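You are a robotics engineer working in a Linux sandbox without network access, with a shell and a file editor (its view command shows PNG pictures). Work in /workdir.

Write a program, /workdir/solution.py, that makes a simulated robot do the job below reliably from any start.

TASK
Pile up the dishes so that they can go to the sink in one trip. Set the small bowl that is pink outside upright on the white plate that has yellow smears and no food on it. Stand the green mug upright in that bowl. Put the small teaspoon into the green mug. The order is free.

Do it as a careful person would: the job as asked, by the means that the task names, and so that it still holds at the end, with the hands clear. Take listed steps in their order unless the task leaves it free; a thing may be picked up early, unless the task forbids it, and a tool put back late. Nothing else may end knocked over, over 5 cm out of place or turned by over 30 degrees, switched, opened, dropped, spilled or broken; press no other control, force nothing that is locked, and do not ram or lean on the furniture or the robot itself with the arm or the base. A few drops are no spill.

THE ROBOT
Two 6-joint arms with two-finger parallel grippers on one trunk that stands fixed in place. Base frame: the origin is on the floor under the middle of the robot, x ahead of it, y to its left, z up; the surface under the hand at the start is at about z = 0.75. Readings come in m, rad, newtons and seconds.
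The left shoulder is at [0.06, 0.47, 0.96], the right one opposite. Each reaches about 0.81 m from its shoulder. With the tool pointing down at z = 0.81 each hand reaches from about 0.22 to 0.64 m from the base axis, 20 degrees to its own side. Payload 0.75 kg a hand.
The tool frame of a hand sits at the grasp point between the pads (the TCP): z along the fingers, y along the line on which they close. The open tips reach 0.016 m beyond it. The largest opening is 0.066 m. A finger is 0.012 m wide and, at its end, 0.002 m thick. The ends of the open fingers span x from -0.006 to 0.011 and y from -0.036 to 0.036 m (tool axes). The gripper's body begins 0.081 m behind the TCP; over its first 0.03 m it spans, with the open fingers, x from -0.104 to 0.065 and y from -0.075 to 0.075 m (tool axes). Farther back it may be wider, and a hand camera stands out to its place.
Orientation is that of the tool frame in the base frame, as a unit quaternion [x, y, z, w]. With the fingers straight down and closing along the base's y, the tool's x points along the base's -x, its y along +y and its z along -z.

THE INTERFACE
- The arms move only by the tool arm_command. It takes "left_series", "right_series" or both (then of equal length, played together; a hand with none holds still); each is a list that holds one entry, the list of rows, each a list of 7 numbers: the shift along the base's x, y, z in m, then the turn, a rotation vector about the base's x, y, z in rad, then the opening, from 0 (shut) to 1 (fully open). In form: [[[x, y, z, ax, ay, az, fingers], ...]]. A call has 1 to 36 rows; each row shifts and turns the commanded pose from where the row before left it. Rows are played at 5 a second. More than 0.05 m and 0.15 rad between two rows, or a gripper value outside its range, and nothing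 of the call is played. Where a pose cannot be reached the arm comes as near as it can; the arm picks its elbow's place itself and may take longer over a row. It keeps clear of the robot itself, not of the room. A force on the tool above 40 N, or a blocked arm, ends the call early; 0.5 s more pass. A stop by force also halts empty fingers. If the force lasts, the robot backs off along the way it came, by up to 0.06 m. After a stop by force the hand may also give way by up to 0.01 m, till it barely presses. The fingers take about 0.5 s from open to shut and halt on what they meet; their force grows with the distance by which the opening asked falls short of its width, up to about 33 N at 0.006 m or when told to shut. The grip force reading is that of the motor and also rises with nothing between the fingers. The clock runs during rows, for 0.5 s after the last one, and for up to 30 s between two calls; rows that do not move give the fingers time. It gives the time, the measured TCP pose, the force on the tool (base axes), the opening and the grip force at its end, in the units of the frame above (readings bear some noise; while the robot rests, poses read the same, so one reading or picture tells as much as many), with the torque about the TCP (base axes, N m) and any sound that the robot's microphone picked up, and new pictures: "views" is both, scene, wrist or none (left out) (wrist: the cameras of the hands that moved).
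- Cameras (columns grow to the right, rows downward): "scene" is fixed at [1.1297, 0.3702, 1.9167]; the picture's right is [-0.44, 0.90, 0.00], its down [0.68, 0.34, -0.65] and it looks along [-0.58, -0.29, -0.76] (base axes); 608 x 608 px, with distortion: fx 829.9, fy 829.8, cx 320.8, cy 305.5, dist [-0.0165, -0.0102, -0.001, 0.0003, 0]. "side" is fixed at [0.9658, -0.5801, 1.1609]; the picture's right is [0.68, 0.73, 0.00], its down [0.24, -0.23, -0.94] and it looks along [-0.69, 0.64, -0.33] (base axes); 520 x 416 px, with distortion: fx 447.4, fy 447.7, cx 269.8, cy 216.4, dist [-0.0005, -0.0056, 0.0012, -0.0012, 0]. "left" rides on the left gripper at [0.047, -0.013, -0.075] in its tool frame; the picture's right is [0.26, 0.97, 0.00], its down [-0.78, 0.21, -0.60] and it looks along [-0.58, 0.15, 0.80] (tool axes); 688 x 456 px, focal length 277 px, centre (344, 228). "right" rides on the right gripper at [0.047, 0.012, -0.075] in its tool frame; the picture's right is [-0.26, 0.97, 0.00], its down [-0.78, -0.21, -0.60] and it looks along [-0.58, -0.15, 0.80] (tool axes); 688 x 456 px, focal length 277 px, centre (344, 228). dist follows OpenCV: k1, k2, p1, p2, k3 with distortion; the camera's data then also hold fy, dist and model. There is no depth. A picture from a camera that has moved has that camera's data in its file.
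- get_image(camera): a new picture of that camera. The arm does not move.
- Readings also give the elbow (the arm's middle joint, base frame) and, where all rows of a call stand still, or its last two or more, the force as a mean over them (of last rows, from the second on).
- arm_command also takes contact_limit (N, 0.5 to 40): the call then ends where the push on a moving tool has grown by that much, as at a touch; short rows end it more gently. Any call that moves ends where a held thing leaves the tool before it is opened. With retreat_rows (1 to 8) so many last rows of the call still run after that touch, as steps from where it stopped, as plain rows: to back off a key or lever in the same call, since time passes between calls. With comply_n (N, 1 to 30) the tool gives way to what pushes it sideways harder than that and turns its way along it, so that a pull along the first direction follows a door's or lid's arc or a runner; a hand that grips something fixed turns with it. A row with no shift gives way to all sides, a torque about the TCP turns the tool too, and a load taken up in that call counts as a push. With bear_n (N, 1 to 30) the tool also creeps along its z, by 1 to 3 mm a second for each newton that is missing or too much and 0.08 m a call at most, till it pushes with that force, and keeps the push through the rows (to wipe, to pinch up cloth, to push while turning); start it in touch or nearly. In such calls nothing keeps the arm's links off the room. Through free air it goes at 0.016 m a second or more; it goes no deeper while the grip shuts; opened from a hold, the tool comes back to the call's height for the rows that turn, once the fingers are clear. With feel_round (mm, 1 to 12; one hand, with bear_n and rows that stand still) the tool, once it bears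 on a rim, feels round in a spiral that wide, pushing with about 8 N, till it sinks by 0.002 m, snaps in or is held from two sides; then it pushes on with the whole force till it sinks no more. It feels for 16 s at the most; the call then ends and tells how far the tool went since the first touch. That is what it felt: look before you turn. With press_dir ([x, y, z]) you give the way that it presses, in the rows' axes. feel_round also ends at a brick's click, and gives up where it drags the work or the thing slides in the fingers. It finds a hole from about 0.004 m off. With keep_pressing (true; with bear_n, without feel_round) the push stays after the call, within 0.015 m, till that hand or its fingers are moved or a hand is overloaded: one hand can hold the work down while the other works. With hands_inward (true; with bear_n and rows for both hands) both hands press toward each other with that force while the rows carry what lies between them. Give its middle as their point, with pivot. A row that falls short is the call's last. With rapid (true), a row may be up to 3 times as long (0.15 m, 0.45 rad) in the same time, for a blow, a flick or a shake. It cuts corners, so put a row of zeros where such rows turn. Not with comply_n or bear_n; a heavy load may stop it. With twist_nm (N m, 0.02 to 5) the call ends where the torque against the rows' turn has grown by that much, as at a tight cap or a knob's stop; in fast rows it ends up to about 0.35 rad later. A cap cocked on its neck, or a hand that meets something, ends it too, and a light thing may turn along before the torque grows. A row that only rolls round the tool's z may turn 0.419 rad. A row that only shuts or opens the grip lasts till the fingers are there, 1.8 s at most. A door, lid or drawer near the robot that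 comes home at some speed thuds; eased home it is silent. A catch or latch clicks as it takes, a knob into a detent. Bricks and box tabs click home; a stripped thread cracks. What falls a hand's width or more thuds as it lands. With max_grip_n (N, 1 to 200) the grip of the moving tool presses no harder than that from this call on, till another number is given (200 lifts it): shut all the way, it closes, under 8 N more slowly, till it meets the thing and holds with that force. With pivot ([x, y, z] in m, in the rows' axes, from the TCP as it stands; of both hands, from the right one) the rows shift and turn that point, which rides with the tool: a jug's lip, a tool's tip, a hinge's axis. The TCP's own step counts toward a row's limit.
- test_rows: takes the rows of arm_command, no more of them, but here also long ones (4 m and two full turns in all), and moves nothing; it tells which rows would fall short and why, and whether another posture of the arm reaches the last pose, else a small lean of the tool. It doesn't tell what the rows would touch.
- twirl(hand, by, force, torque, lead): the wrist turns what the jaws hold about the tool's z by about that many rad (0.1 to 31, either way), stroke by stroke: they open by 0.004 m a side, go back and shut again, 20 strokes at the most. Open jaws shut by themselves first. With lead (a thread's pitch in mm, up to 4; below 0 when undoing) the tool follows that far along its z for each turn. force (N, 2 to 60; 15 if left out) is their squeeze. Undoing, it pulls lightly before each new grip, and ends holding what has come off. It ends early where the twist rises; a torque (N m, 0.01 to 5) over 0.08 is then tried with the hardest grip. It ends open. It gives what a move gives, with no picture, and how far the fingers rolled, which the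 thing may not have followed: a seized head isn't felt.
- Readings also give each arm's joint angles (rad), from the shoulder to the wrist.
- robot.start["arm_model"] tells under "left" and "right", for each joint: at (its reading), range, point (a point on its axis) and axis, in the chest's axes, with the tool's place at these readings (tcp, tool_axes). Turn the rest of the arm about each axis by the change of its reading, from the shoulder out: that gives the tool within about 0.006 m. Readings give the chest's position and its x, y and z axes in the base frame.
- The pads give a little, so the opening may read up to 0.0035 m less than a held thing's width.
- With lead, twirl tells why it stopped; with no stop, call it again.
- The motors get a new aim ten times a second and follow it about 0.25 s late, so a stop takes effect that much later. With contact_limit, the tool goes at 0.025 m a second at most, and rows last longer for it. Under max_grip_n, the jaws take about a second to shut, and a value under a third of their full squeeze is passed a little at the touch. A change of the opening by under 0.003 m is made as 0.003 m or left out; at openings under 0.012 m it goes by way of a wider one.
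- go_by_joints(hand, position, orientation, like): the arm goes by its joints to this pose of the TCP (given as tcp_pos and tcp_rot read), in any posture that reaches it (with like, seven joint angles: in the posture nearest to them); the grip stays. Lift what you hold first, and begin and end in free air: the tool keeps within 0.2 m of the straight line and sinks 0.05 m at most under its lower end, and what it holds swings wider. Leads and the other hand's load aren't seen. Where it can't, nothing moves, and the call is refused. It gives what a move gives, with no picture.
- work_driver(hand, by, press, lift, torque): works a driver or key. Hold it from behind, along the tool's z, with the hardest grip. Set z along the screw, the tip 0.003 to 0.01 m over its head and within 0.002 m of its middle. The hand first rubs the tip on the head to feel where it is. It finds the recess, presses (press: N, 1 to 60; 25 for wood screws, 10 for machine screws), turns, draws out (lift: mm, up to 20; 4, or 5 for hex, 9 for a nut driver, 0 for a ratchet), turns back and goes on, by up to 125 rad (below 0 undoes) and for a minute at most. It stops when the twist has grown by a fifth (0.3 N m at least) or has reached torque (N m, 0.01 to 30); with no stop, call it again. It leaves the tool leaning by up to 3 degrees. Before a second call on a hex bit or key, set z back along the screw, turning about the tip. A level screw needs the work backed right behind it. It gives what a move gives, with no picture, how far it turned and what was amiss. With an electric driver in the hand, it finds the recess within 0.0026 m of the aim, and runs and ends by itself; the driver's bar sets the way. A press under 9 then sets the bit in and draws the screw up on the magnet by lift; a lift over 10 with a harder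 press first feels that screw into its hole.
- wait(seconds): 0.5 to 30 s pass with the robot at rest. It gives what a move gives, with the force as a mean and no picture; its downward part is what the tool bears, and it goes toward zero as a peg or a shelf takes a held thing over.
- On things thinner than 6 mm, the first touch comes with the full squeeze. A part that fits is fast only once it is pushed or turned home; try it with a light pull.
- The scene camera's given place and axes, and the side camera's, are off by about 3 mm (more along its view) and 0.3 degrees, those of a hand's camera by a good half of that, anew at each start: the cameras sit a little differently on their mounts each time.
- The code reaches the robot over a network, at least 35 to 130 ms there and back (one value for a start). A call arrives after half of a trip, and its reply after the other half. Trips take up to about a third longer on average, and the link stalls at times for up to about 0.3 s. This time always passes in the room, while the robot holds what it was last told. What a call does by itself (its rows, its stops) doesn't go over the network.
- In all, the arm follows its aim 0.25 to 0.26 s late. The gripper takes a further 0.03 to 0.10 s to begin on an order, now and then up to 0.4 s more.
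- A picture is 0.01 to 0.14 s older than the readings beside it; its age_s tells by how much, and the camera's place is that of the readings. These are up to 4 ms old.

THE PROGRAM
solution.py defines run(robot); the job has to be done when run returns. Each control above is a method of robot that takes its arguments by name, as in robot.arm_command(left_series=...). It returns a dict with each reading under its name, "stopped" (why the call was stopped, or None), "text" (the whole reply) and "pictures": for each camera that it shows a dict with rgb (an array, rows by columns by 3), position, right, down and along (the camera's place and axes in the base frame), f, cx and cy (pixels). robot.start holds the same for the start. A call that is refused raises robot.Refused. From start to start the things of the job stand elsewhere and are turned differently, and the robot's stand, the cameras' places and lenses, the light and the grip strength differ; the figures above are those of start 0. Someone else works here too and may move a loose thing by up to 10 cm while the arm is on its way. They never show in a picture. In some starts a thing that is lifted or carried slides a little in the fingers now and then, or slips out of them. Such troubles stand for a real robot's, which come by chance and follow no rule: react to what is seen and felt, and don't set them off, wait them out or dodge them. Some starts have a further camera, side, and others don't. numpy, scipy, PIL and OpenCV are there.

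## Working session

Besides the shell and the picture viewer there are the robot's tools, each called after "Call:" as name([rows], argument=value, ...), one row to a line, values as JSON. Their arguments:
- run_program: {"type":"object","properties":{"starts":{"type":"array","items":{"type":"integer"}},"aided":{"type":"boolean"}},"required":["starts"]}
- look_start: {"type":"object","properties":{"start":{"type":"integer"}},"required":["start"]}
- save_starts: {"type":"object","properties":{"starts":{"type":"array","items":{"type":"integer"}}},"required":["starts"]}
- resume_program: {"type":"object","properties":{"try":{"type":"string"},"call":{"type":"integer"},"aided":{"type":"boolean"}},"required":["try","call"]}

Start 0 reads:
clock: 0.0
left_tcp_pos: [0.321, 0.1499, 1.053]
left_tcp_rot: [0.001, 1.0, 0.003, -0.003]
left_contact_force: [0.0, 0.1, -0.2]
left_wrist_torque: [0.04, 0.01, 0.0]
left_finger_gap: 0.0659
left_finger_force: 0.0
left_joint angles: [0.887, 0.19, 0.0, 1.349, 0.002, 1.613, 0.885]
left_elbow: [0.1329, 0.3809, 1.2428]
right_tcp_pos: [0.273, -0.0975, 1.0572]
right_tcp_rot: [-0.001, 1.0, -0.005, -0.003]
right_contact_force: [-0.5, -0.1, 0.9]
right_wrist_torque: [-0.03, 0.02, -0.01]
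right_finger_gap: 0.0659
right_finger_force: 0.1
right_joint angles: [1.052, 0.251, 0.0, 1.25, 0.0, 1.653, 1.049]
right_elbow: [0.1249, -0.3551, 1.2359]
chest position: [0.0001, 0.0, 0.96]
chest axes: [[1.0, -0.0002, 0.0], [0.0002, 1.0, 0.0], [0.0, 0.0, 1.0]]
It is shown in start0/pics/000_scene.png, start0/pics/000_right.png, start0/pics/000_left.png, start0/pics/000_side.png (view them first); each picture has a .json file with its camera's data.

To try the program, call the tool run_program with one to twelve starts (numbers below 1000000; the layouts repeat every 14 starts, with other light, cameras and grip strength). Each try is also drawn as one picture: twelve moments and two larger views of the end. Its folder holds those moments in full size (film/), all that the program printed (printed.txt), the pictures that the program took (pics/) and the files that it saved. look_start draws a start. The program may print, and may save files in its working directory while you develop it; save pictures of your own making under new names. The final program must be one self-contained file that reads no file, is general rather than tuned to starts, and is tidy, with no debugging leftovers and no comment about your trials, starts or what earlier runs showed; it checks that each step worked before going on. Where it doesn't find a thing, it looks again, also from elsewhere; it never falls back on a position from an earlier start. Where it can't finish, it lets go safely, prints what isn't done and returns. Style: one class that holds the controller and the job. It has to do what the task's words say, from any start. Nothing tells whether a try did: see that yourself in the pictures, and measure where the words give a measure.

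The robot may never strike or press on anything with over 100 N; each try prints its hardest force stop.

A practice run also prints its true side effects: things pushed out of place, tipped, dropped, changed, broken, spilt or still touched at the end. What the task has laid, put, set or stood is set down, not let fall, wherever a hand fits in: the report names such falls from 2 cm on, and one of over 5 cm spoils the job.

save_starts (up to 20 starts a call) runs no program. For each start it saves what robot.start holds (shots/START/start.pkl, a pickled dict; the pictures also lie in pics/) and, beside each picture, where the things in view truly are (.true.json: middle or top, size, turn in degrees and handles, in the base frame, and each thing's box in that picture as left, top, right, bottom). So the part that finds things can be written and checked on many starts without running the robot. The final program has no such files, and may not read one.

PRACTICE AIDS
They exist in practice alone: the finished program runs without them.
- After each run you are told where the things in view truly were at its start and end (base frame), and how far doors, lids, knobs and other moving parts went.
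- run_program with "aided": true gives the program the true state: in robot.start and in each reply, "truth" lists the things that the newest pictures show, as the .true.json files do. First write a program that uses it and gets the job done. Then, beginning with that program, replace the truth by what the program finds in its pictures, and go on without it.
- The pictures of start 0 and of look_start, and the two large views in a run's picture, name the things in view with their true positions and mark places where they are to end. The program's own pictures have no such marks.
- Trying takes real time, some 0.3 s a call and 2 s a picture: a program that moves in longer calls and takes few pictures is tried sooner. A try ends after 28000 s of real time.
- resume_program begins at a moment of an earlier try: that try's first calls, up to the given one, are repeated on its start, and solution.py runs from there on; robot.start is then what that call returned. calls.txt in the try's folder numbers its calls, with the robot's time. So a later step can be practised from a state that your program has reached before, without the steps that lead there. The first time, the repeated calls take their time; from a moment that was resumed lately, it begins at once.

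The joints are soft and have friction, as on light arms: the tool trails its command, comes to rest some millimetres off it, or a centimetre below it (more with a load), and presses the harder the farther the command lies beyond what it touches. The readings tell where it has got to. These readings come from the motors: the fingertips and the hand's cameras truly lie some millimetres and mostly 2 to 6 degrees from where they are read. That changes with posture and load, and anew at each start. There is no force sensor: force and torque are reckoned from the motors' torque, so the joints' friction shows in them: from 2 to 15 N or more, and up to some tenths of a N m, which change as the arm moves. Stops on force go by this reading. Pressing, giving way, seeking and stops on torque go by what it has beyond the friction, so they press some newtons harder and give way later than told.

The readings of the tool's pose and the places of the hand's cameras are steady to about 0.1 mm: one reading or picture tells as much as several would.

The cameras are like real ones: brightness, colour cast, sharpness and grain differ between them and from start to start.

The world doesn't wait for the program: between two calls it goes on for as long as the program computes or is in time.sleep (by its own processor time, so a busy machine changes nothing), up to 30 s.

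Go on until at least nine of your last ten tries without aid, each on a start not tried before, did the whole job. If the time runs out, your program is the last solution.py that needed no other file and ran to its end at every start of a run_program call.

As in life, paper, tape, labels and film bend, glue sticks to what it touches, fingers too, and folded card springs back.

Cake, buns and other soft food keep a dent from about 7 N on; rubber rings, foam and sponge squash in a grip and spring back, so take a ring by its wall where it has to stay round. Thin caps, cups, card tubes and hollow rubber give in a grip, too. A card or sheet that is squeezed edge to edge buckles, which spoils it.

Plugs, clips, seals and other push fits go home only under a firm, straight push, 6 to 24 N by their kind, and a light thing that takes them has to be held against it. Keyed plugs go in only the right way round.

```bash
cd /workdir; ls -laR . | head -50; for f in start0/pics/*.json; do echo $f; cat $f; echo; done; nproc; free -g; python3 -c "import cv2, scipy, numpy; print(cv2.__version__, scipy.__version__, numpy.__version__)"; pip list 2>/dev/null
```

```text
.:
total 16
drwxr-xr-x  4 agent agent 4096 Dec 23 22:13 .
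drwxr-xr-x 22 root  root  4096 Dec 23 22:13 ..
drwxr-xr-x  2 agent agent 4096 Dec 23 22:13 pics
drwxr-xr-x  3 agent agent 4096 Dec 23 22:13 start0

./pics:
total 8
drwxr-xr-x 2 agent agent 4096 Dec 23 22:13 .
drwxr-xr-x 4 agent agent 4096 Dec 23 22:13 ..

./start0:
total 12
drwxr-xr-x 3 agent agent 4096 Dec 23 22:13 .
drwxr-xr-x 4 agent agent 4096 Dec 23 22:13 ..
drwxr-xr-x 2 agent agent 4096 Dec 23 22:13 pics

./start0/pics:
total 1616
drwxr-xr-x 2 agent agent   4096 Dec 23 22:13 .
drwxr-xr-x 3 agent agent   4096 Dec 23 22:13 ..
-rw-r--r-- 1 agent agent    197 Jan  1  1970 000_left.json
-rw-r--r-- 1 agent agent 446859 Jan  1  1970 000_left.png
-rw-r--r-- 1 agent agent    200 Jan  1  1970 000_right.json
-rw-r--r-- 1 agent agent 385918 Jan  1  1970 000_right.png
-rw-r--r-- 1 agent agent    275 Jan  1  1970 000_scene.json
-rw-r--r-- 1 agent agent 505787 Jan  1  1970 000_scene.png
-rw-r--r-- 1 agent agent    276 Jan  1  1970 000_side.json
-rw-r--r-- 1 agent agent 279557 Jan  1  1970 000_side.png
start0/pics/000_left.json
{"position": [0.2751, 0.1365, 1.1288], "right": [-0.2539, 0.9672, 0.0095], "down": [0.7797, 0.1988, 0.5938], "along": [0.5724, 0.1582, -0.8046], "f": 277.0, "cx": 344.0, "cy": 228.0, "age_s": 0.05}
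start0/pics/000_right.json
{"position": [0.2266, -0.084, 1.1329], "right": [0.2554, 0.9667, -0.0098], "down": [0.7784, -0.1997, 0.5951], "along": [0.5733, -0.1597, -0.8036], "f": 277.0, "cx": 344.0, "cy": 228.0, "age_s": 0.024}
start0/pics/000_scene.json
{"position": [1.1297, 0.3702, 1.9167], "right": [-0.4439, 0.8961, 0.0], "down": [0.6809, 0.3373, -0.65], "along": [-0.5825, -0.2885, -0.7599], "f": 829.9, "cx": 320.8, "cy": 305.5, "fy": 829.8, "dist": [-0.0165, -0.0102, -0.001, 0.0003, 0], "model": "radial", "age_s": 0.092}
start0/pics/000_side.json
{"position": [0.9658, -0.5801, 1.1609], "right": [0.6802, 0.733, 0.0], "down": [0.2426, -0.2251, -0.9436], "along": [-0.6917, 0.6419, -0.331], "f": 447.4, "cx": 269.8, "cy": 216.4, "fy": 447.7, "dist": [-0.0005, -0.0056, 0.0012, -0.0012, 0], "model": "radial", "age_s": 0.119}
2
               total        used        free      shared  buff/cache   available
Mem:               3           0           3           0           0           3
Swap:              0           0           0
4.12.0 1.16.1 2.3.5
```

View /workdir/start0/pics/000_scene.png

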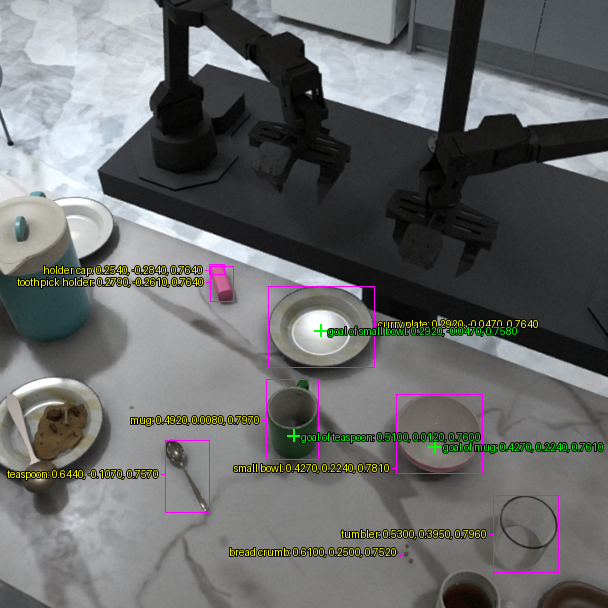

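View /workdir/start0/pics/000_right.png

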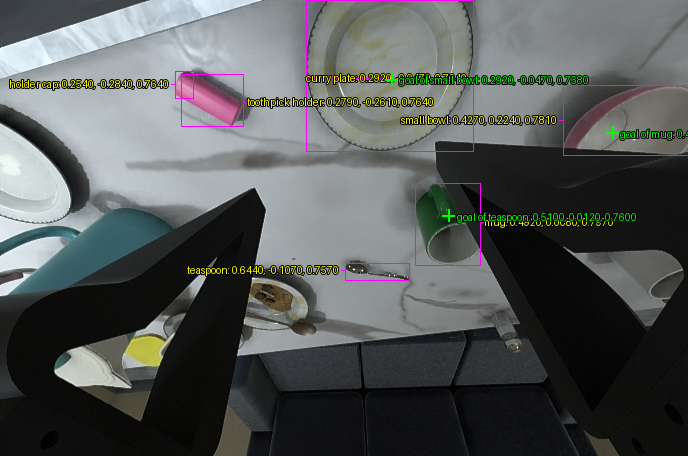

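View /workdir/start0/pics/000_left.png

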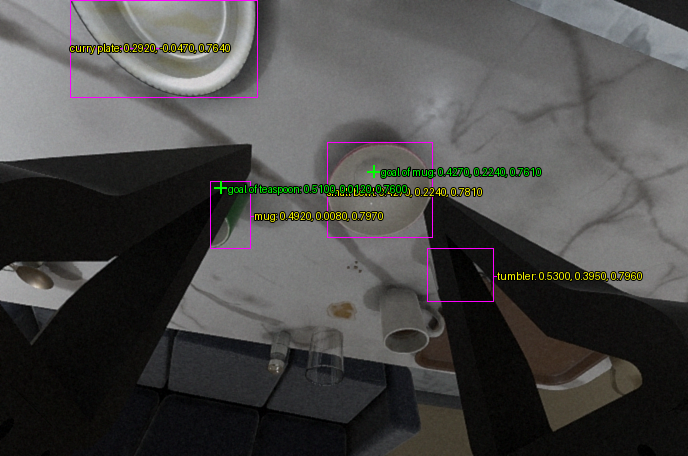

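View /workdir/start0/pics/000_side.png

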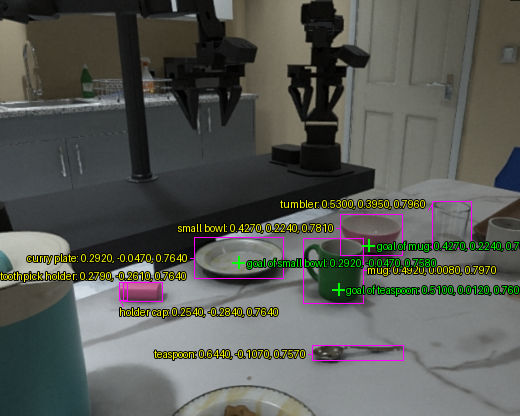

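Call:
save_starts(starts=[0,1,2,3,4,5,6,7,8,9,10,11,12,13,14,15,16,17,18,19])

```text
shots/0: start.pkl, pics/000_scene.true.json, pics/000_right.true.json, pics/000_left.true.json, pics/000_side.true.json
shots/1: start.pkl, pics/000_scene.true.json, pics/000_right.true.json, pics/000_left.true.json, pics/000_side.true.json
shots/2: start.pkl, pics/000_scene.true.json, pics/000_right.true.json, pics/000_left.true.json, pics/000_side.true.json
shots/3: start.pkl, pics/000_scene.true.json, pics/000_right.true.json, pics/000_left.true.json, pics/000_side.true.json
shots/4: start.pkl, pics/000_scene.true.json, pics/000_right.true.json, pics/000_left.true.json, pics/000_side.true.json
shots/5: start.pkl, pics/000_scene.true.json, pics/000_right.true.json, pics/000_left.true.json, pics/000_side.true.json
shots/6: start.pkl, pics/000_scene.true.json, pics/000_right.true.json, pics/000_left.true.json, pics/000_side.true.json
shots/7: start.pkl, pics/000_scene.true.json, pics/000_right.true.json, pics/000_left.true.json, pics/000_side.true.json
shots/8: start.pkl, pics/000_scene.true.json, pics/000_right.true.json, pics/000_left.true.json, pics/000_side.true.json
shots/9: start.pkl, pics/000_scene.true.json, pics/000_right.true.json, pics/000_left.true.json, pics/000_side.true.json
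shots/10: start.pkl, pics/000_scene.true.json, pics/000_right.true.json, pics/000_left.true.json, pics/000_side.true.json
shots/11: start.pkl, pics/000_scene.true.json, pics/000_right.true.json, pics/000_left.true.json, pics/000_side.true.json
shots/12: start.pkl, pics/000_scene.true.json, pics/000_right.true.json, pics/000_left.true.json, pics/000_side.true.json
shots/13: start.pkl, pics/000_scene.true.json, pics/000_right.true.json, pics/000_left.true.json, pics/000_side.true.json
shots/14: start.pkl, pics/000_scene.true.json, pics/000_right.true.json, pics/000_left.true.json, pics/000_side.true.json
shots/15: start.pkl, pics/000_scene.true.json, pics/000_right.true.json, pics/000_left.true.json, pics/000_side.true.json
shots/16: start.pkl, pics/000_scene.true.json, pics/000_right.true.json, pics/000_left.true.json, pics/000_side.true.json
shots/17: start.pkl, pics/000_scene.true.json, pics/000_right.true.json, pics/000_left.true.json, pics/000_side.true.json
shots/18: start.pkl, pics/000_scene.true.json, pics/000_right.true.json, pics/000_left.true.json, pics/000_side.true.json
shots/19: start.pkl, pics/000_scene.true.json, pics/000_right.true.json, pics/000_left.true.json, pics/000_side.true.json
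```

```bash
cd /workdir; ls -R shots/0 shots/1; cat shots/0/pics/000_scene.true.json; echo; python3 -c "
import pickle
d=pickle.load(open('shots/0/start.pkl','rb'))
for k,v in d.items():
    if k=='pictures':
        for c,p in v.items(): print(c,{kk:(vv if kk!='rgb' else vv.shape) for kk,vv in p.items()})
    else: print(k,repr(v))
"
```

```text
shots/0:
pics
start.pkl

shots/0/pics:
000_left.json
000_left.png
000_left.true.json
000_right.json
000_right.png
000_right.true.json
000_scene.json
000_scene.png
000_scene.true.json
000_side.json
000_side.png
000_side.true.json

shots/1:
pics
start.pkl

shots/1/pics:
000_left.json
000_left.png
000_left.true.json
000_right.json
000_right.png
000_right.true.json
000_scene.json
000_scene.png
000_scene.true.json
000_side.json
000_side.png
000_side.true.json
{"time_s": 0.0, "things": [{"name": "small bowl", "centre": [0.427, 0.224, 0.781], "size": [0.135, 0.133, 0.062], "yaw": -115.0, "tilt": 0, "foot_top_z": [0.75, 0.812], "box": [396, 394, 482, 473]}, {"name": "curry plate", "centre": [0.292, -0.047, 0.764], "size": [0.185, 0.185, 0.028], "yaw": 93.0, "tilt": 0, "foot_top_z": [0.75, 0.778], "box": [268, 286, 374, 367]}, {"name": "mug", "centre": [0.492, 0.008, 0.797], "size": [0.116, 0.078, 0.095], "yaw": -168.0, "tilt": 0, "foot_top_z": [0.75, 0.845], "handles": [[0.44, -0.003, 0.805]], "box": [266, 379, 318, 459]}, {"name": "teaspoon", "centre": [0.644, -0.107, 0.757], "size": [0.14, 0.029, 0.014], "yaw": -123.0, "tilt": 0, "foot_top_z": [0.75, 0.764], "handles": [[0.654, -0.091, 0.757]], "box": [165, 440, 209, 512]}, {"name": "toothpick holder", "centre": [0.279, -0.261, 0.764], "size": [0.029, 0.029, 0.062], "yaw": -46.0, "tilt": 90, "foot_top_z": [0.75, 0.779], "box": [210, 266, 233, 301]}, {"name": "holder cap", "centre":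 [0.254, -0.284, 0.764], "size": [0.029, 0.029, 0.011], "yaw": -49.0, "tilt": 90, "foot_top_z": [0.75, 0.779], "box": [209, 264, 224, 274]}, {"name": "tumbler", "centre": [0.53, 0.395, 0.796], "size": [0.08, 0.078, 0.092], "yaw": -90.0, "tilt": 0, "foot_top_z": [0.75, 0.842], "box": [493, 495, 558, 572]}, {"name": "bread crumb", "centre": [0.61, 0.25, 0.752], "size": [0.008, 0.006, 0.004], "yaw": -90.0, "tilt": 0, "foot_top_z": [0.75, 0.754], "box": [403, 551, 409, 557]}]}
stopped None
text 'clock: 0.0\nleft_tcp_pos: [0.321, 0.1499, 1.053]\nleft_tcp_rot: [0.001, 1.0, 0.003, -0.003]\nleft_contact_force: [0.0, 0.1, -0.2]\nleft_wrist_torque: [0.04, 0.01, 0.0]\nleft_finger_gap: 0.0659\nleft_finger_force: 0.0\nleft_joint angles: [0.887, 0.19, 0.0, 1.349, 0.002, 1.613, 0.885]\nleft_elbow: [0.1329, 0.3809, 1.2428]\nright_tcp_pos: [0.273, -0.0975, 1.0572]\nright_tcp_rot: [-0.001, 1.0, -0.005, -0.003]\nright_contact_force: [-0.5, -0.1, 0.9]\nright_wrist_torque: [-0.03, 0.02, -0.01]\nright_finger_gap: 0.0659\nright_finger_force: 0.1\nright_joint angles: [1.052, 0.251, 0.0, 1.25, 0.0, 1.653, 1.049]\nright_elbow: [0.1249, -0.3551, 1.2359]\nchest position: [0.0001, 0.0, 0.96]\nchest axes: [[1.0, -0.0002, 0.0], [0.0002, 1.0, 0.0], [0.0, 0.0, 1.0]]'
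clock 0.0
left_tcp_pos [0.321, 0.1499, 1.053]
left_tcp_rot [0.001, 1.0, 0.003, -0.003]
left_contact_force [0.0, 0.1, -0.2]
left_wrist_torque [0.04, 0.01, 0.0]
left_finger_gap 0.0659
left_finger_force 0.0
left_joint angles [0.887, 0.19, 0.0, 1.349, 0.002, 1.613, 0.885]
left_elbow [0.1329, 0.3809, 1.2428]
right_tcp_pos [0.273, -0.0975, 1.0572]
right_tcp_rot [-0.001, 1.0, -0.005, -0.003]
right_contact_force [-0.5, -0.1, 0.9]
right_wrist_torque [-0.03, 0.02, -0.01]
right_finger_gap 0.0659
right_finger_force 0.1
right_joint angles [1.052, 0.251, 0.0, 1.25, 0.0, 1.653, 1.049]
right_elbow [0.1249, -0.3551, 1.2359]
chest position [0.0001, 0.0, 0.96]
chest axes [[1.0, -0.0002, 0.0], [0.0002, 1.0, 0.0], [0.0, 0.0, 1.0]]
scene {'position': array([1.1297, 0.3702, 1.9167]), 'right': array([-0.4439,  0.8961,  0.    ]), 'down': array([ 0.6809,  0.3373, -0.65  ]), 'along': array([-0.5825, -0.2885, -0.7599]), 'f': 829.9, 'cx': 320.8, 'cy': 305.5, 'fy': 829.8, 'dist': array([-0.0165, -0.0102, -0.001 ,  0.0003,  0.    ]), 'model': 'radial', 'age_s': 0.092, 'rgb': (608, 608, 3)}
right {'position': array([ 0.2266, -0.084 ,  1.1329]), 'right': array([ 0.2554,  0.9667, -0.0098]), 'down': array([ 0.7784, -0.1997,  0.5951]), 'along': array([ 0.5733, -0.1597, -0.8036]), 'f': 277.0, 'cx': 344.0, 'cy': 228.0, 'age_s': 0.024, 'rgb': (456, 688, 3)}
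left {'position': array([0.2751, 0.1365, 1.1288]), 'right': array([-0.2539,  0.9672,  0.0095]), 'down': array([0.7797, 0.1988, 0.5938]), 'along': array([ 0.5724,  0.1582, -0.8046]), 'f': 277.0, 'cx': 344.0, 'cy': 228.0, 'age_s': 0.05, 'rgb': (456, 688, 3)}
side {'position': array([ 0.9658, -0.5801,  1.1609]), 'right': array([0.6802, 0.733 , 0.    ]), 'down': array([ 0.2426, -0.2251, -0.9436]), 'along': array([-0.6917,  0.6419, -0.331 ]), 'f': 447.4, 'cx': 269.8, 'cy': 216.4, 'fy': 447.7, 'dist': array([-0.0005, -0.0056,  0.0012, -0.0012,  0.    ]), 'model': 'radial', 'age_s': 0.119, 'rgb': (416, 520, 3)}
arm_model {'left': {'at': [0.88628, 0.18972, 0.00017, 1.35001, 0.0014, 1.61268, 0.88453], 'range': [[-3.05433, 3.05433], [-1.81514, 1.22173], [0.0, 0.0], [0.03491, 3.10669], [-3.05433, 3.05433], [-1.8326, 2.19911], [-3.05433, 3.05433]], 'point': [[0.06, 0.47, -0.0481], [0.06, 0.47, 0.0], [0.06, 0.47, 0.0], [0.1327, 0.3809, 0.2834], [0.2591, 0.226, 0.2896], [0.3223, 0.1486, 0.2927], [0.3215, 0.1493, 0.188]], 'axis': [[0.0, 0.0, -1.0], [0.7747, 0.6323, 0.0], [0.0, 0.0, 0.0], [0.7747, 0.6323, 0.0], [-0.632, 0.7744, -0.0311], [0.7748, 0.6323, -0.0013], [0.0079, -0.0075, 0.9999]], 'slides': [False, False, False, False, False, False, False], 'tcp': [0.3208, 0.1501, 0.093], 'tool_axes': [[-1.0, 0.001, 0.0071], [0.001, 1.0, 0.0075], [-0.0071, 0.0075, -0.9999]]}, 'right': {'at': [1.05156, 0.2508, 0.0, 1.24966, 0.0007, 1.65265, 1.04947], 'range': [[-3.05433, 3.05433], [-1.81514, 1.22173], [0.0, 0.0], [0.03491, 3.10669], [-3.05433, 3.05433], [-1.8326, 2.19911], [-3.05433, 3.05433]], 'point': [[0.06, -0.47, -0.048], [0.06, -0.47, 0.0], [0.06, -0.47, 0.0], [0.1256, -0.3553, 0.2758], [0.2245, -0.1821, 0.2899], [0.274, -0.0955, 0.2969], [0.2734, -0.0965, 0.1922]], 'axis': [[0.0, 0.0, 1.0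], [-0.8682, 0.4962, 0.0], [0.0, 0.0, 0.0], [-0.8682, 0.4962, 0.0], [0.495, 0.8661, 0.0703], [-0.8682, 0.4961, 0.0006], [-0.0062, -0.0097, -0.9999]], 'slides': [False, False, False, False, False, False, False], 'tcp': [0.2729, -0.0974, 0.0972], 'tool_axes': [[-1.0, -0.0014, 0.0055], [-0.0015, 1.0, -0.0097], [-0.0054, -0.0097, -0.9999]]}}
```

```bash
cd /workdir; mkdir -p viz; cat > dev_show.py <<'EOF'
import pickle, json, numpy as np, cv2, glob, os
for s in range(20):
    d=pickle.load(open(f'shots/{s}/start.pkl','rb'))
    T={}
    for f in glob.glob(f'shots/{s}/pics/*.true.json'):
        for t in json.load(open(f))['things']: T[t['name']]=t
    print('---',s, list(d['pictures'].keys()), 'scene',d['pictures']['scene']['position'], d['pictures']['scene']['f'], d['pictures']['scene']['rgb'].shape,'L',d['left_tcp_pos'],'R',d['right_tcp_pos'], d['chest position'])
    for n,t in T.items(): print('   ',n,t['centre'],t['size'],t['yaw'],t['tilt'],t['foot_top_z'],t.get('handles',''))
EOF
python3 dev_show.py
python3 - <<'EOF'
import pickle, numpy as np, cv2
for g in range(0,20,4):
    ims=[]
    for s in range(g,g+4):
        d=pickle.load(open(f'/workdir/shots/{s}/start.pkl','rb'))
        im=d['pictures']['scene']['rgb'][:,:,::-1].copy()
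        im=cv2.resize(im,(608,608))
        cv2.putText(im,str(s),(10,30),0,1,(0,255,255),2)
        ims.append(im)
    cv2.imwrite(f'/workdir/viz/scene_{g}.png',np.vstack([np.hstack(ims[:2]),np.hstack(ims[2:])]))
EOF
```

```text
--- 0 ['scene', 'right', 'left', 'side'] scene [1.1297 0.3702 1.9167] 829.9 (608, 608, 3) L [0.321, 0.1499, 1.053] R [0.273, -0.0975, 1.0572] [0.0001, 0.0, 0.96]
    small bowl [0.427, 0.224, 0.781] [0.135, 0.133, 0.062] -115.0 0 [0.75, 0.812] 
    curry plate [0.292, -0.047, 0.764] [0.185, 0.185, 0.028] 93.0 0 [0.75, 0.778] 
    mug [0.492, 0.008, 0.797] [0.116, 0.078, 0.095] -168.0 0 [0.75, 0.845] [[0.44, -0.003, 0.805]]
    teaspoon [0.644, -0.107, 0.757] [0.14, 0.029, 0.014] -123.0 0 [0.75, 0.764] [[0.654, -0.091, 0.757]]
    toothpick holder [0.279, -0.261, 0.764] [0.029, 0.029, 0.062] -46.0 90 [0.75, 0.779] 
    holder cap [0.254, -0.284, 0.764] [0.029, 0.029, 0.011] -49.0 90 [0.75, 0.779] 
    tumbler [0.53, 0.395, 0.796] [0.08, 0.078, 0.092] -90.0 0 [0.75, 0.842] 
    bread crumb [0.61, 0.25, 0.752] [0.008, 0.006, 0.004] -90.0 0 [0.75, 0.754] 
--- 1 ['scene', 'right', 'left', 'side'] scene [0.8286 0.4637 1.5681] 610.1 (608, 608, 3) L [0.3333, 0.1199, 1.0306] R [0.3092, -0.1725, 1.1012] [-0.0001, 0.0, 0.9601]
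    small bowl [0.316, 0.138, 0.781] [0.135, 0.133, 0.062] -136.0 0 [0.75, 0.812] 
    curry plate [0.348, -0.159, 0.764] [0.185, 0.185, 0.028] -64.0 0 [0.75, 0.778] 
    mug [0.665, 0.275, 0.797] [0.116, 0.078, 0.095] 110.0 0 [0.75, 0.845] [[0.647, 0.325, 0.805]]
    teaspoon [0.613, -0.237, 0.757] [0.14, 0.029, 0.014] -27.0 0 [0.75, 0.764] [[0.596, -0.228, 0.757]]
    tumbler [0.53, 0.295, 0.796] [0.08, 0.078, 0.092] -90.0 0 [0.75, 0.842] 
    toothpick holder [0.279, -0.361, 0.764] [0.029, 0.029, 0.062] -46.0 90 [0.75, 0.779] 
    bread crumb [0.617, 0.161, 0.752] [0.007, 0.006, 0.004] 10.0 0 [0.75, 0.754] 
    holder cap [0.255, -0.384, 0.764] [0.029, 0.029, 0.011] -49.0 90 [0.75, 0.779] 
--- 2 ['scene', 'right', 'left', 'side'] scene [ 0.9018 -0.1678  1.6109] 562.7 (608, 608, 3) L [0.328, 0.1342, 1.0309] R [0.3259, -0.1378, 1.0315] [0.0001, -0.0, 0.96]
    small bowl [0.35, 0.037, 0.781] [0.135, 0.133, 0.062] 40.0 0 [0.75, 0.812] 
    curry plate [0.296, -0.202, 0.764] [0.185, 0.185, 0.028] 100.0 0 [0.75, 0.778] 
    mug [0.615, 0.275, 0.797] [0.116, 0.078, 0.095] 110.0 0 [0.75, 0.845] [[0.597, 0.325, 0.805]]
    teaspoon [0.617, -0.111, 0.757] [0.14, 0.029, 0.014] -156.0 0 [0.75, 0.764] [[0.635, -0.103, 0.757]]
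    tumbler [0.48, 0.295, 0.796] [0.08, 0.078, 0.092] -90.0 0 [0.75, 0.842] 
    toothpick holder [0.229, -0.361, 0.764] [0.029, 0.029, 0.062] -46.0 90 [0.75, 0.779] 
    holder cap [0.204, -0.384, 0.764] [0.029, 0.029, 0.011] -49.0 90 [0.75, 0.779] 
--- 3 ['scene', 'right', 'left', 'side'] scene [ 1.0787 -0.6437  1.7776] 801.0 (608, 608, 3) L [0.313, 0.1663, 1.0765] R [0.335, -0.1144, 1.0304] [-0.0001, 0.0, 0.9601]
    small bowl [0.277, 0.179, 0.781] [0.135, 0.133, 0.062] -153.0 0 [0.75, 0.812] 
    curry plate [0.366, -0.136, 0.764] [0.185, 0.185, 0.028] 12.0 0 [0.75, 0.778] 
    mug [0.504, 0.168, 0.797] [0.116, 0.078, 0.095] 166.0 0 [0.75, 0.845] [[0.452, 0.181, 0.805]]
    teaspoon [0.636, -0.207, 0.757] [0.14, 0.029, 0.014] -174.0 0 [0.75, 0.764] [[0.655, -0.205, 0.757]]
    toothpick holder [0.279, -0.311, 0.764] [0.029, 0.029, 0.062] -46.0 90 [0.75, 0.779] 
    holder cap [0.254, -0.334, 0.764] [0.029, 0.029, 0.011] -49.0 90 [0.75, 0.779] 
    tumbler [0.53, 0.345, 0.796] [0.08, 0.078, 0.092] -90.0 0 [0.75, 0.842] 
    bread crumb [0.61, 0.2, 0.752] [0.008, 0.006, 0.004] -90.0 0 [0.75, 0.754] 
--- 4 ['scene', 'right', 'left', 'side'] scene [ 1.0364 -0.1623  1.3776] 704.1 (608, 608, 3) L [0.3031, 0.1838, 1.1194] R [0.286, -0.0475, 1.0817] [0.0001, 0.0, 0.9597]
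    small bowl [0.412, 0.218, 0.781] [0.135, 0.133, 0.062] 51.0 0 [0.75, 0.812] 
    curry plate [0.35, -0.026, 0.764] [0.185, 0.185, 0.028] 2.0 0 [0.75, 0.778] 
    mug [0.589, 0.112, 0.797] [0.116, 0.078, 0.095] -91.0 0 [0.75, 0.845] [[0.588, 0.058, 0.805]]
    teaspoon [0.541, -0.087, 0.757] [0.14, 0.029, 0.014] -175.0 0 [0.75, 0.764] [[0.56, -0.085, 0.757]]
    toothpick holder [0.279, -0.261, 0.764] [0.029, 0.029, 0.062] -46.0 90 [0.75, 0.779] 
    holder cap [0.254, -0.284, 0.764] [0.029, 0.029, 0.011] -49.0 90 [0.75, 0.779] 
--- 5 ['scene', 'right', 'left', 'side'] scene [0.5921 0.528  1.6407] 664.5 (608, 608, 3) L [0.301, 0.1867, 1.1247] R [0.2818, -0.068, 1.0775] [0.0, 0.0001, 0.9601]
    small bowl [0.389, 0.251, 0.781] [0.135, 0.133, 0.062] 11.0 0 [0.75, 0.812] 
    curry plate [0.382, -0.108, 0.764] [0.185, 0.185, 0.028] -100.0 0 [0.75, 0.778] 
    mug [0.454, 0.084, 0.797] [0.116, 0.078, 0.095] -3.0 0 [0.75, 0.845] [[0.507, 0.082, 0.805]]
    teaspoon [0.619, -0.108, 0.757] [0.14, 0.029, 0.014] 7.0 0 [0.75, 0.764] [[0.6, -0.111, 0.757]]
    toothpick holder [0.279, -0.311, 0.764] [0.029, 0.029, 0.062] -46.0 90 [0.75, 0.779] 
    holder cap [0.254, -0.334, 0.764] [0.029, 0.029, 0.011] -49.0 90 [0.75, 0.779] 
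    tumbler [0.53, 0.345, 0.796] [0.08, 0.078, 0.092] -90.0 0 [0.75, 0.842] 
--- 6 ['scene', 'right', 'left', 'side'] scene [ 0.6114 -0.3917  1.6079] 548.6 (608, 608, 3) L [0.2768, 0.2211, 1.1335] R [0.283, -0.0654, 1.0856] [-0.0001, 0.0001, 0.9599]
    small bowl [0.33, 0.241, 0.781] [0.135, 0.133, 0.062] 34.0 0 [0.75, 0.812] 
    curry plate [0.288, -0.006, 0.764] [0.185, 0.185, 0.028] -61.0 0 [0.75, 0.778] 
    mug [0.659, 0.148, 0.797] [0.116, 0.078, 0.095] 59.0 0 [0.75, 0.845] [[0.687, 0.194, 0.805]]
    teaspoon [0.577, -0.072, 0.757] [0.14, 0.029, 0.014] -107.0 0 [0.75, 0.764] [[0.583, -0.054, 0.757]]
    toothpick holder [0.279, -0.211, 0.764] [0.029, 0.029, 0.062] -46.0 90 [0.75, 0.779] 
    holder cap [0.254, -0.234, 0.764] [0.029, 0.029, 0.011] -49.0 90 [0.75, 0.779] 
--- 7 ['scene', 'right', 'left', 'side'] scene [ 0.8527 -0.4195  1.5338] 589.3 (608, 608, 3) L [0.3233, 0.146, 1.0308] R [0.3382, -0.1049, 1.0303] [-0.0, -0.0, 0.96]
    small bowl [0.257, 0.155, 0.781] [0.135, 0.133, 0.062] 169.0 0 [0.75, 0.812] 
    curry plate [0.286, -0.118, 0.764] [0.185, 0.185, 0.028] -103.0 0 [0.75, 0.778] 
    mug [0.665, 0.325, 0.797] [0.116, 0.078, 0.095] 110.0 0 [0.75, 0.845] [[0.647, 0.375, 0.805]]
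    teaspoon [0.576, -0.16, 0.757] [0.14, 0.029, 0.014] -47.0 0 [0.75, 0.764] [[0.563, -0.146, 0.757]]
    toothpick holder [0.279, -0.311, 0.764] [0.029, 0.029, 0.062] -46.0 90 [0.75, 0.779] 
    holder cap [0.254, -0.334, 0.764] [0.029, 0.029, 0.011] -49.0 90 [0.75, 0.779] 
    tumbler [0.53, 0.345, 0.796] [0.08, 0.078, 0.092] -90.0 0 [0.75, 0.842] 
--- 8 ['scene', 'right', 'left', 'side'] scene [0.8195 0.4641 1.5751] 665.7 (608, 608, 3) L [0.3507, 0.0508, 1.029] R [0.3628, -0.207, 1.0313] [-0.0, 0.0001, 0.9601]
    small bowl [0.278, 0.146, 0.781] [0.135, 0.133, 0.062] 94.0 0 [0.75, 0.812] 
    curry plate [0.34, -0.224, 0.764] [0.185, 0.185, 0.028] -120.0 0 [0.75, 0.778] 
    mug [0.665, 0.225, 0.797] [0.116, 0.078, 0.095] 110.0 0 [0.75, 0.845] [[0.647, 0.275, 0.805]]
    teaspoon [0.621, -0.366, 0.757] [0.14, 0.029, 0.014] -177.0 0 [0.75, 0.764] [[0.64, -0.365, 0.757]]
    toothpick holder [0.278, -0.411, 0.764] [0.029, 0.029, 0.062] -46.0 90 [0.75, 0.779] 
    tumbler [0.53, 0.245, 0.796] [0.08, 0.078, 0.092] -90.0 0 [0.75, 0.842] 
    holder cap [0.254, -0.434, 0.764] [0.029, 0.029, 0.011] -49.0 90 [0.75, 0.779] 
    bread crumb [0.617, 0.111, 0.752] [0.007, 0.006, 0.004] 10.0 0 [0.75, 0.754] 
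--- 9 ['scene', 'right', 'left', 'side'] scene [ 1.1971 -0.3147  1.8018] 829.9 (608, 608, 3) L [0.3718, 0.1922, 1.0313] R [0.3339, -0.119, 1.0534] [-0.0002, 0.0, 0.96]
    small bowl [0.328, 0.2, 0.781] [0.135, 0.133, 0.062] -44.0 0 [0.75, 0.812] 
    curry plate [0.303, -0.177, 0.764] [0.185, 0.185, 0.028] -85.0 0 [0.75, 0.778] 
    mug [0.665, 0.275, 0.797] [0.116, 0.078, 0.095] 110.0 0 [0.75, 0.845] [[0.647, 0.325, 0.805]]
    teaspoon [0.56, -0.215, 0.757] [0.14, 0.029, 0.014] 66.0 0 [0.75, 0.764] [[0.552, -0.233, 0.757]]
    tumbler [0.53, 0.295, 0.796] [0.08, 0.078, 0.092] -90.0 0 [0.75, 0.842] 
    bread crumb [0.61, 0.15, 0.752] [0.008, 0.006, 0.004] -90.0 0 [0.75, 0.754] 
    toothpick holder [0.279, -0.361, 0.764] [0.029, 0.029, 0.062] -46.0 90 [0.75, 0.779] 
    holder cap [0.255, -0.384, 0.764] [0.029, 0.029, 0.011] -49.0 90 [0.75, 0.779] 
--- 10 ['scene', 'right', 'left', 'side'] scene [ 0.8173 -0.3589  1.6555] 591.8 (608, 608, 3) L [0.2901, -0.0093, 1.0288] R [0.3071, -0.2844, 1.1476] [0.0, 0.0001, 0.9602]
    small bowl [0.278, -0.033, 0.781] [0.135, 0.133, 0.062] 32.0 0 [0.75, 0.812] 
    curry plate [0.342, -0.304, 0.764] [0.185, 0.185, 0.028] 53.0 0 [0.75, 0.778] 
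    mug [0.524, -0.231, 0.797] [0.116, 0.078, 0.095] -90.0 0 [0.75, 0.845] [[0.524, -0.285, 0.805]]
    teaspoon [0.616, -0.245, 0.757] [0.14, 0.029, 0.014] 98.0 0 [0.75, 0.764] [[0.619, -0.264, 0.757]]
    tumbler [0.53, 0.145, 0.796] [0.08, 0.078, 0.092] -90.0 0 [0.75, 0.842] 
    toothpick holder [0.279, -0.511, 0.764] [0.029, 0.029, 0.062] -46.0 90 [0.75, 0.779] 
--- 11 ['scene', 'right', 'left', 'side'] scene [0.6167 0.5807 1.4927] 642.9 (608, 608, 3) L [0.3217, 0.1486, 1.031] R [0.3459, -0.0764, 1.0302] [0.0001, -0.0002, 0.9602]
    small bowl [0.422, 0.145, 0.781] [0.135, 0.133, 0.062] 34.0 0 [0.75, 0.812] 
    curry plate [0.301, -0.099, 0.764] [0.185, 0.185, 0.028] 79.0 0 [0.75, 0.778] 
    mug [0.643, 0.088, 0.797] [0.116, 0.078, 0.095] -134.0 0 [0.75, 0.845] [[0.606, 0.049, 0.805]]
    teaspoon [0.529, -0.125, 0.757] [0.14, 0.029, 0.014] 50.0 0 [0.75, 0.764] [[0.517, -0.14, 0.757]]
    toothpick holder [0.279, -0.261, 0.764] [0.029, 0.029, 0.062] -46.0 90 [0.75, 0.779] 
    holder cap [0.255, -0.284, 0.764] [0.029, 0.029, 0.011] -49.0 90 [0.75, 0.779] 
    tumbler [0.53, 0.395, 0.796] [0.08, 0.078, 0.092] -90.0 0 [0.75, 0.842] 
    bread crumb [0.617, 0.261, 0.752] [0.007, 0.006, 0.004] 10.0 0 [0.75, 0.754] 
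--- 12 ['scene', 'right', 'left', 'side'] scene [ 0.8487 -0.3979  1.5916] 613.0 (608, 608, 3) L [0.3714, 0.1931, 1.0314] R [0.3367, -0.1092, 1.0303] [0.0001, 0.0, 0.9599]
    small bowl [0.432, 0.154, 0.781] [0.135, 0.133, 0.062] 103.0 0 [0.75, 0.812] 
    curry plate [0.291, -0.086, 0.764] [0.185, 0.185, 0.028] -72.0 0 [0.75, 0.778] 
    mug [0.665, 0.325, 0.797] [0.116, 0.078, 0.095] 110.0 0 [0.75, 0.845] [[0.647, 0.375, 0.805]]
    teaspoon [0.653, -0.121, 0.757] [0.14, 0.029, 0.014] -19.0 0 [0.75, 0.764] [[0.635, -0.115, 0.757]]
    tumbler [0.53, 0.345, 0.796] [0.08, 0.078, 0.092] -90.0 0 [0.75, 0.842] 
    toothpick holder [0.279, -0.311, 0.764] [0.029, 0.029, 0.062] -46.0 90 [0.75, 0.779] 
    holder cap [0.254, -0.334, 0.764] [0.029, 0.029, 0.011] -49.0 90 [0.75, 0.779] 
--- 13 ['scene', 'right', 'left', 'side'] scene [ 1.0657 -0.2861  1.4628] 608.3 (608, 608, 3) L [0.3416, 0.2424, 1.0824] R [0.2811, -0.0722, 1.0672] [-0.0001, 0.0002, 0.9599]
    small bowl [0.342, 0.226, 0.781] [0.135, 0.133, 0.062] 90.0 0 [0.75, 0.812] 
    curry plate [0.335, -0.065, 0.764] [0.185, 0.185, 0.028] -178.0 0 [0.75, 0.778] 
    mug [0.665, 0.325, 0.797] [0.116, 0.078, 0.095] 110.0 0 [0.75, 0.845] [[0.647, 0.375, 0.805]]
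    teaspoon [0.625, -0.204, 0.757] [0.14, 0.029, 0.014] -177.0 0 [0.75, 0.764] [[0.644, -0.203, 0.757]]
    tumbler [0.53, 0.345, 0.796] [0.08, 0.078, 0.092] -90.0 0 [0.75, 0.842] 
    toothpick holder [0.279, -0.311, 0.764] [0.029, 0.029, 0.062] -46.0 90 [0.75, 0.779] 
    holder cap [0.255, -0.334, 0.764] [0.029, 0.029, 0.011] -49.0 90 [0.75, 0.779] 
--- 14 ['scene', 'right', 'left', 'side'] scene [1.0451 0.455  1.9495] 829.9 (608, 608, 3) L [0.3143, 0.1634, 1.0671] R [0.276, -0.0892, 1.095] [-0.0002, 0.0, 0.9603]
    small bowl [0.427, 0.224, 0.781] [0.135, 0.133, 0.062] -115.0 0 [0.75, 0.812] 
    curry plate [0.292, -0.047, 0.764] [0.185, 0.185, 0.028] 93.0 0 [0.75, 0.778] 
    mug [0.492, 0.008, 0.797] [0.116, 0.078, 0.095] -168.0 0 [0.75, 0.845] [[0.44, -0.003, 0.805]]
    teaspoon [0.644, -0.107, 0.757] [0.14, 0.029, 0.014] -123.0 0 [0.75, 0.764] [[0.654, -0.091, 0.757]]
    toothpick holder [0.279, -0.261, 0.764] [0.029, 0.029, 0.062] -46.0 90 [0.75, 0.779] 
    holder cap [0.254, -0.284, 0.764] [0.029, 0.029, 0.011] -49.0 90 [0.75, 0.779] 
    tumbler [0.53, 0.395, 0.796] [0.08, 0.078, 0.092] -90.0 0 [0.75, 0.842] 
    bread crumb [0.61, 0.25, 0.752] [0.008, 0.006, 0.004] -90.0 0 [0.75, 0.754] 
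--- 15 ['scene', 'right', 'left', 'side'] scene [ 0.9027 -0.549   1.4699] 594.4 (608, 608, 3) L [0.3392, 0.1018, 1.0301] R [0.3234, -0.1429, 1.031] [0.0, 0.0, 0.9602]
    small bowl [0.316, 0.138, 0.781] [0.135, 0.133, 0.062] -136.0 0 [0.75, 0.812] 
    curry plate [0.348, -0.159, 0.764] [0.185, 0.185, 0.028] -64.0 0 [0.75, 0.778] 
    mug [0.665, 0.275, 0.797] [0.116, 0.078, 0.095] 110.0 0 [0.75, 0.845] [[0.647, 0.325, 0.805]]
    teaspoon [0.613, -0.237, 0.757] [0.14, 0.029, 0.014] -27.0 0 [0.75, 0.764] [[0.596, -0.228, 0.757]]
    toothpick holder [0.279, -0.361, 0.764] [0.029, 0.029, 0.062] -46.0 90 [0.75, 0.779] 
    holder cap [0.255, -0.384, 0.764] [0.029, 0.029, 0.011] -49.0 90 [0.75, 0.779] 
    tumbler [0.53, 0.295, 0.796] [0.08, 0.078, 0.092] -90.0 0 [0.75, 0.842] 
    bread crumb [0.617, 0.161, 0.752] [0.007, 0.006, 0.004] 10.0 0 [0.75, 0.754] 
--- 16 ['scene', 'right', 'left', 'side'] scene [ 0.9269 -0.4674  1.4651] 625.0 (608, 608, 3) L [0.3307, 0.1274, 1.0307] R [0.3666, -0.2012, 1.0316] [-0.0001, -0.0, 0.96]
    small bowl [0.35, 0.037, 0.781] [0.135, 0.133, 0.062] 40.0 0 [0.75, 0.812] 
    curry plate [0.296, -0.202, 0.764] [0.185, 0.185, 0.028] 100.0 0 [0.75, 0.778] 
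    mug [0.615, 0.275, 0.797] [0.116, 0.078, 0.095] 110.0 0 [0.75, 0.845] [[0.597, 0.325, 0.805]]
    teaspoon [0.617, -0.111, 0.757] [0.14, 0.029, 0.014] -156.0 0 [0.75, 0.764] [[0.635, -0.103, 0.757]]
    tumbler [0.48, 0.295, 0.796] [0.08, 0.078, 0.092] -90.0 0 [0.75, 0.842] 
    toothpick holder [0.229, -0.361, 0.764] [0.029, 0.029, 0.062] -46.0 90 [0.75, 0.779] 
    holder cap [0.204, -0.384, 0.764] [0.029, 0.029, 0.011] -49.0 90 [0.75, 0.779] 
    chicken scrap [0.601, -0.459, 0.767] [0.026, 0.022, 0.011] -70.0 6 [0.76, 0.774] 
    jug lid [0.432, -0.602, 0.97] [0.182, 0.149, 0.029] 28.0 0 [0.955, 0.984] 
    chicken bone [0.595, -0.439, 0.766] [0.033, 0.006, 0.006] -142.0 7 [0.762, 0.77] Traceback (most recent call last):
  File "/workdir/dev_show.py", line 8, in <module>
    for n,t in T.items(): print('   ',n,t['centre'],t['size'],t['yaw'],t['tilt'],t['foot_top_z'],t.get('handles',''))
                                                    ~^^^^^^^^
KeyError: 'size'
```

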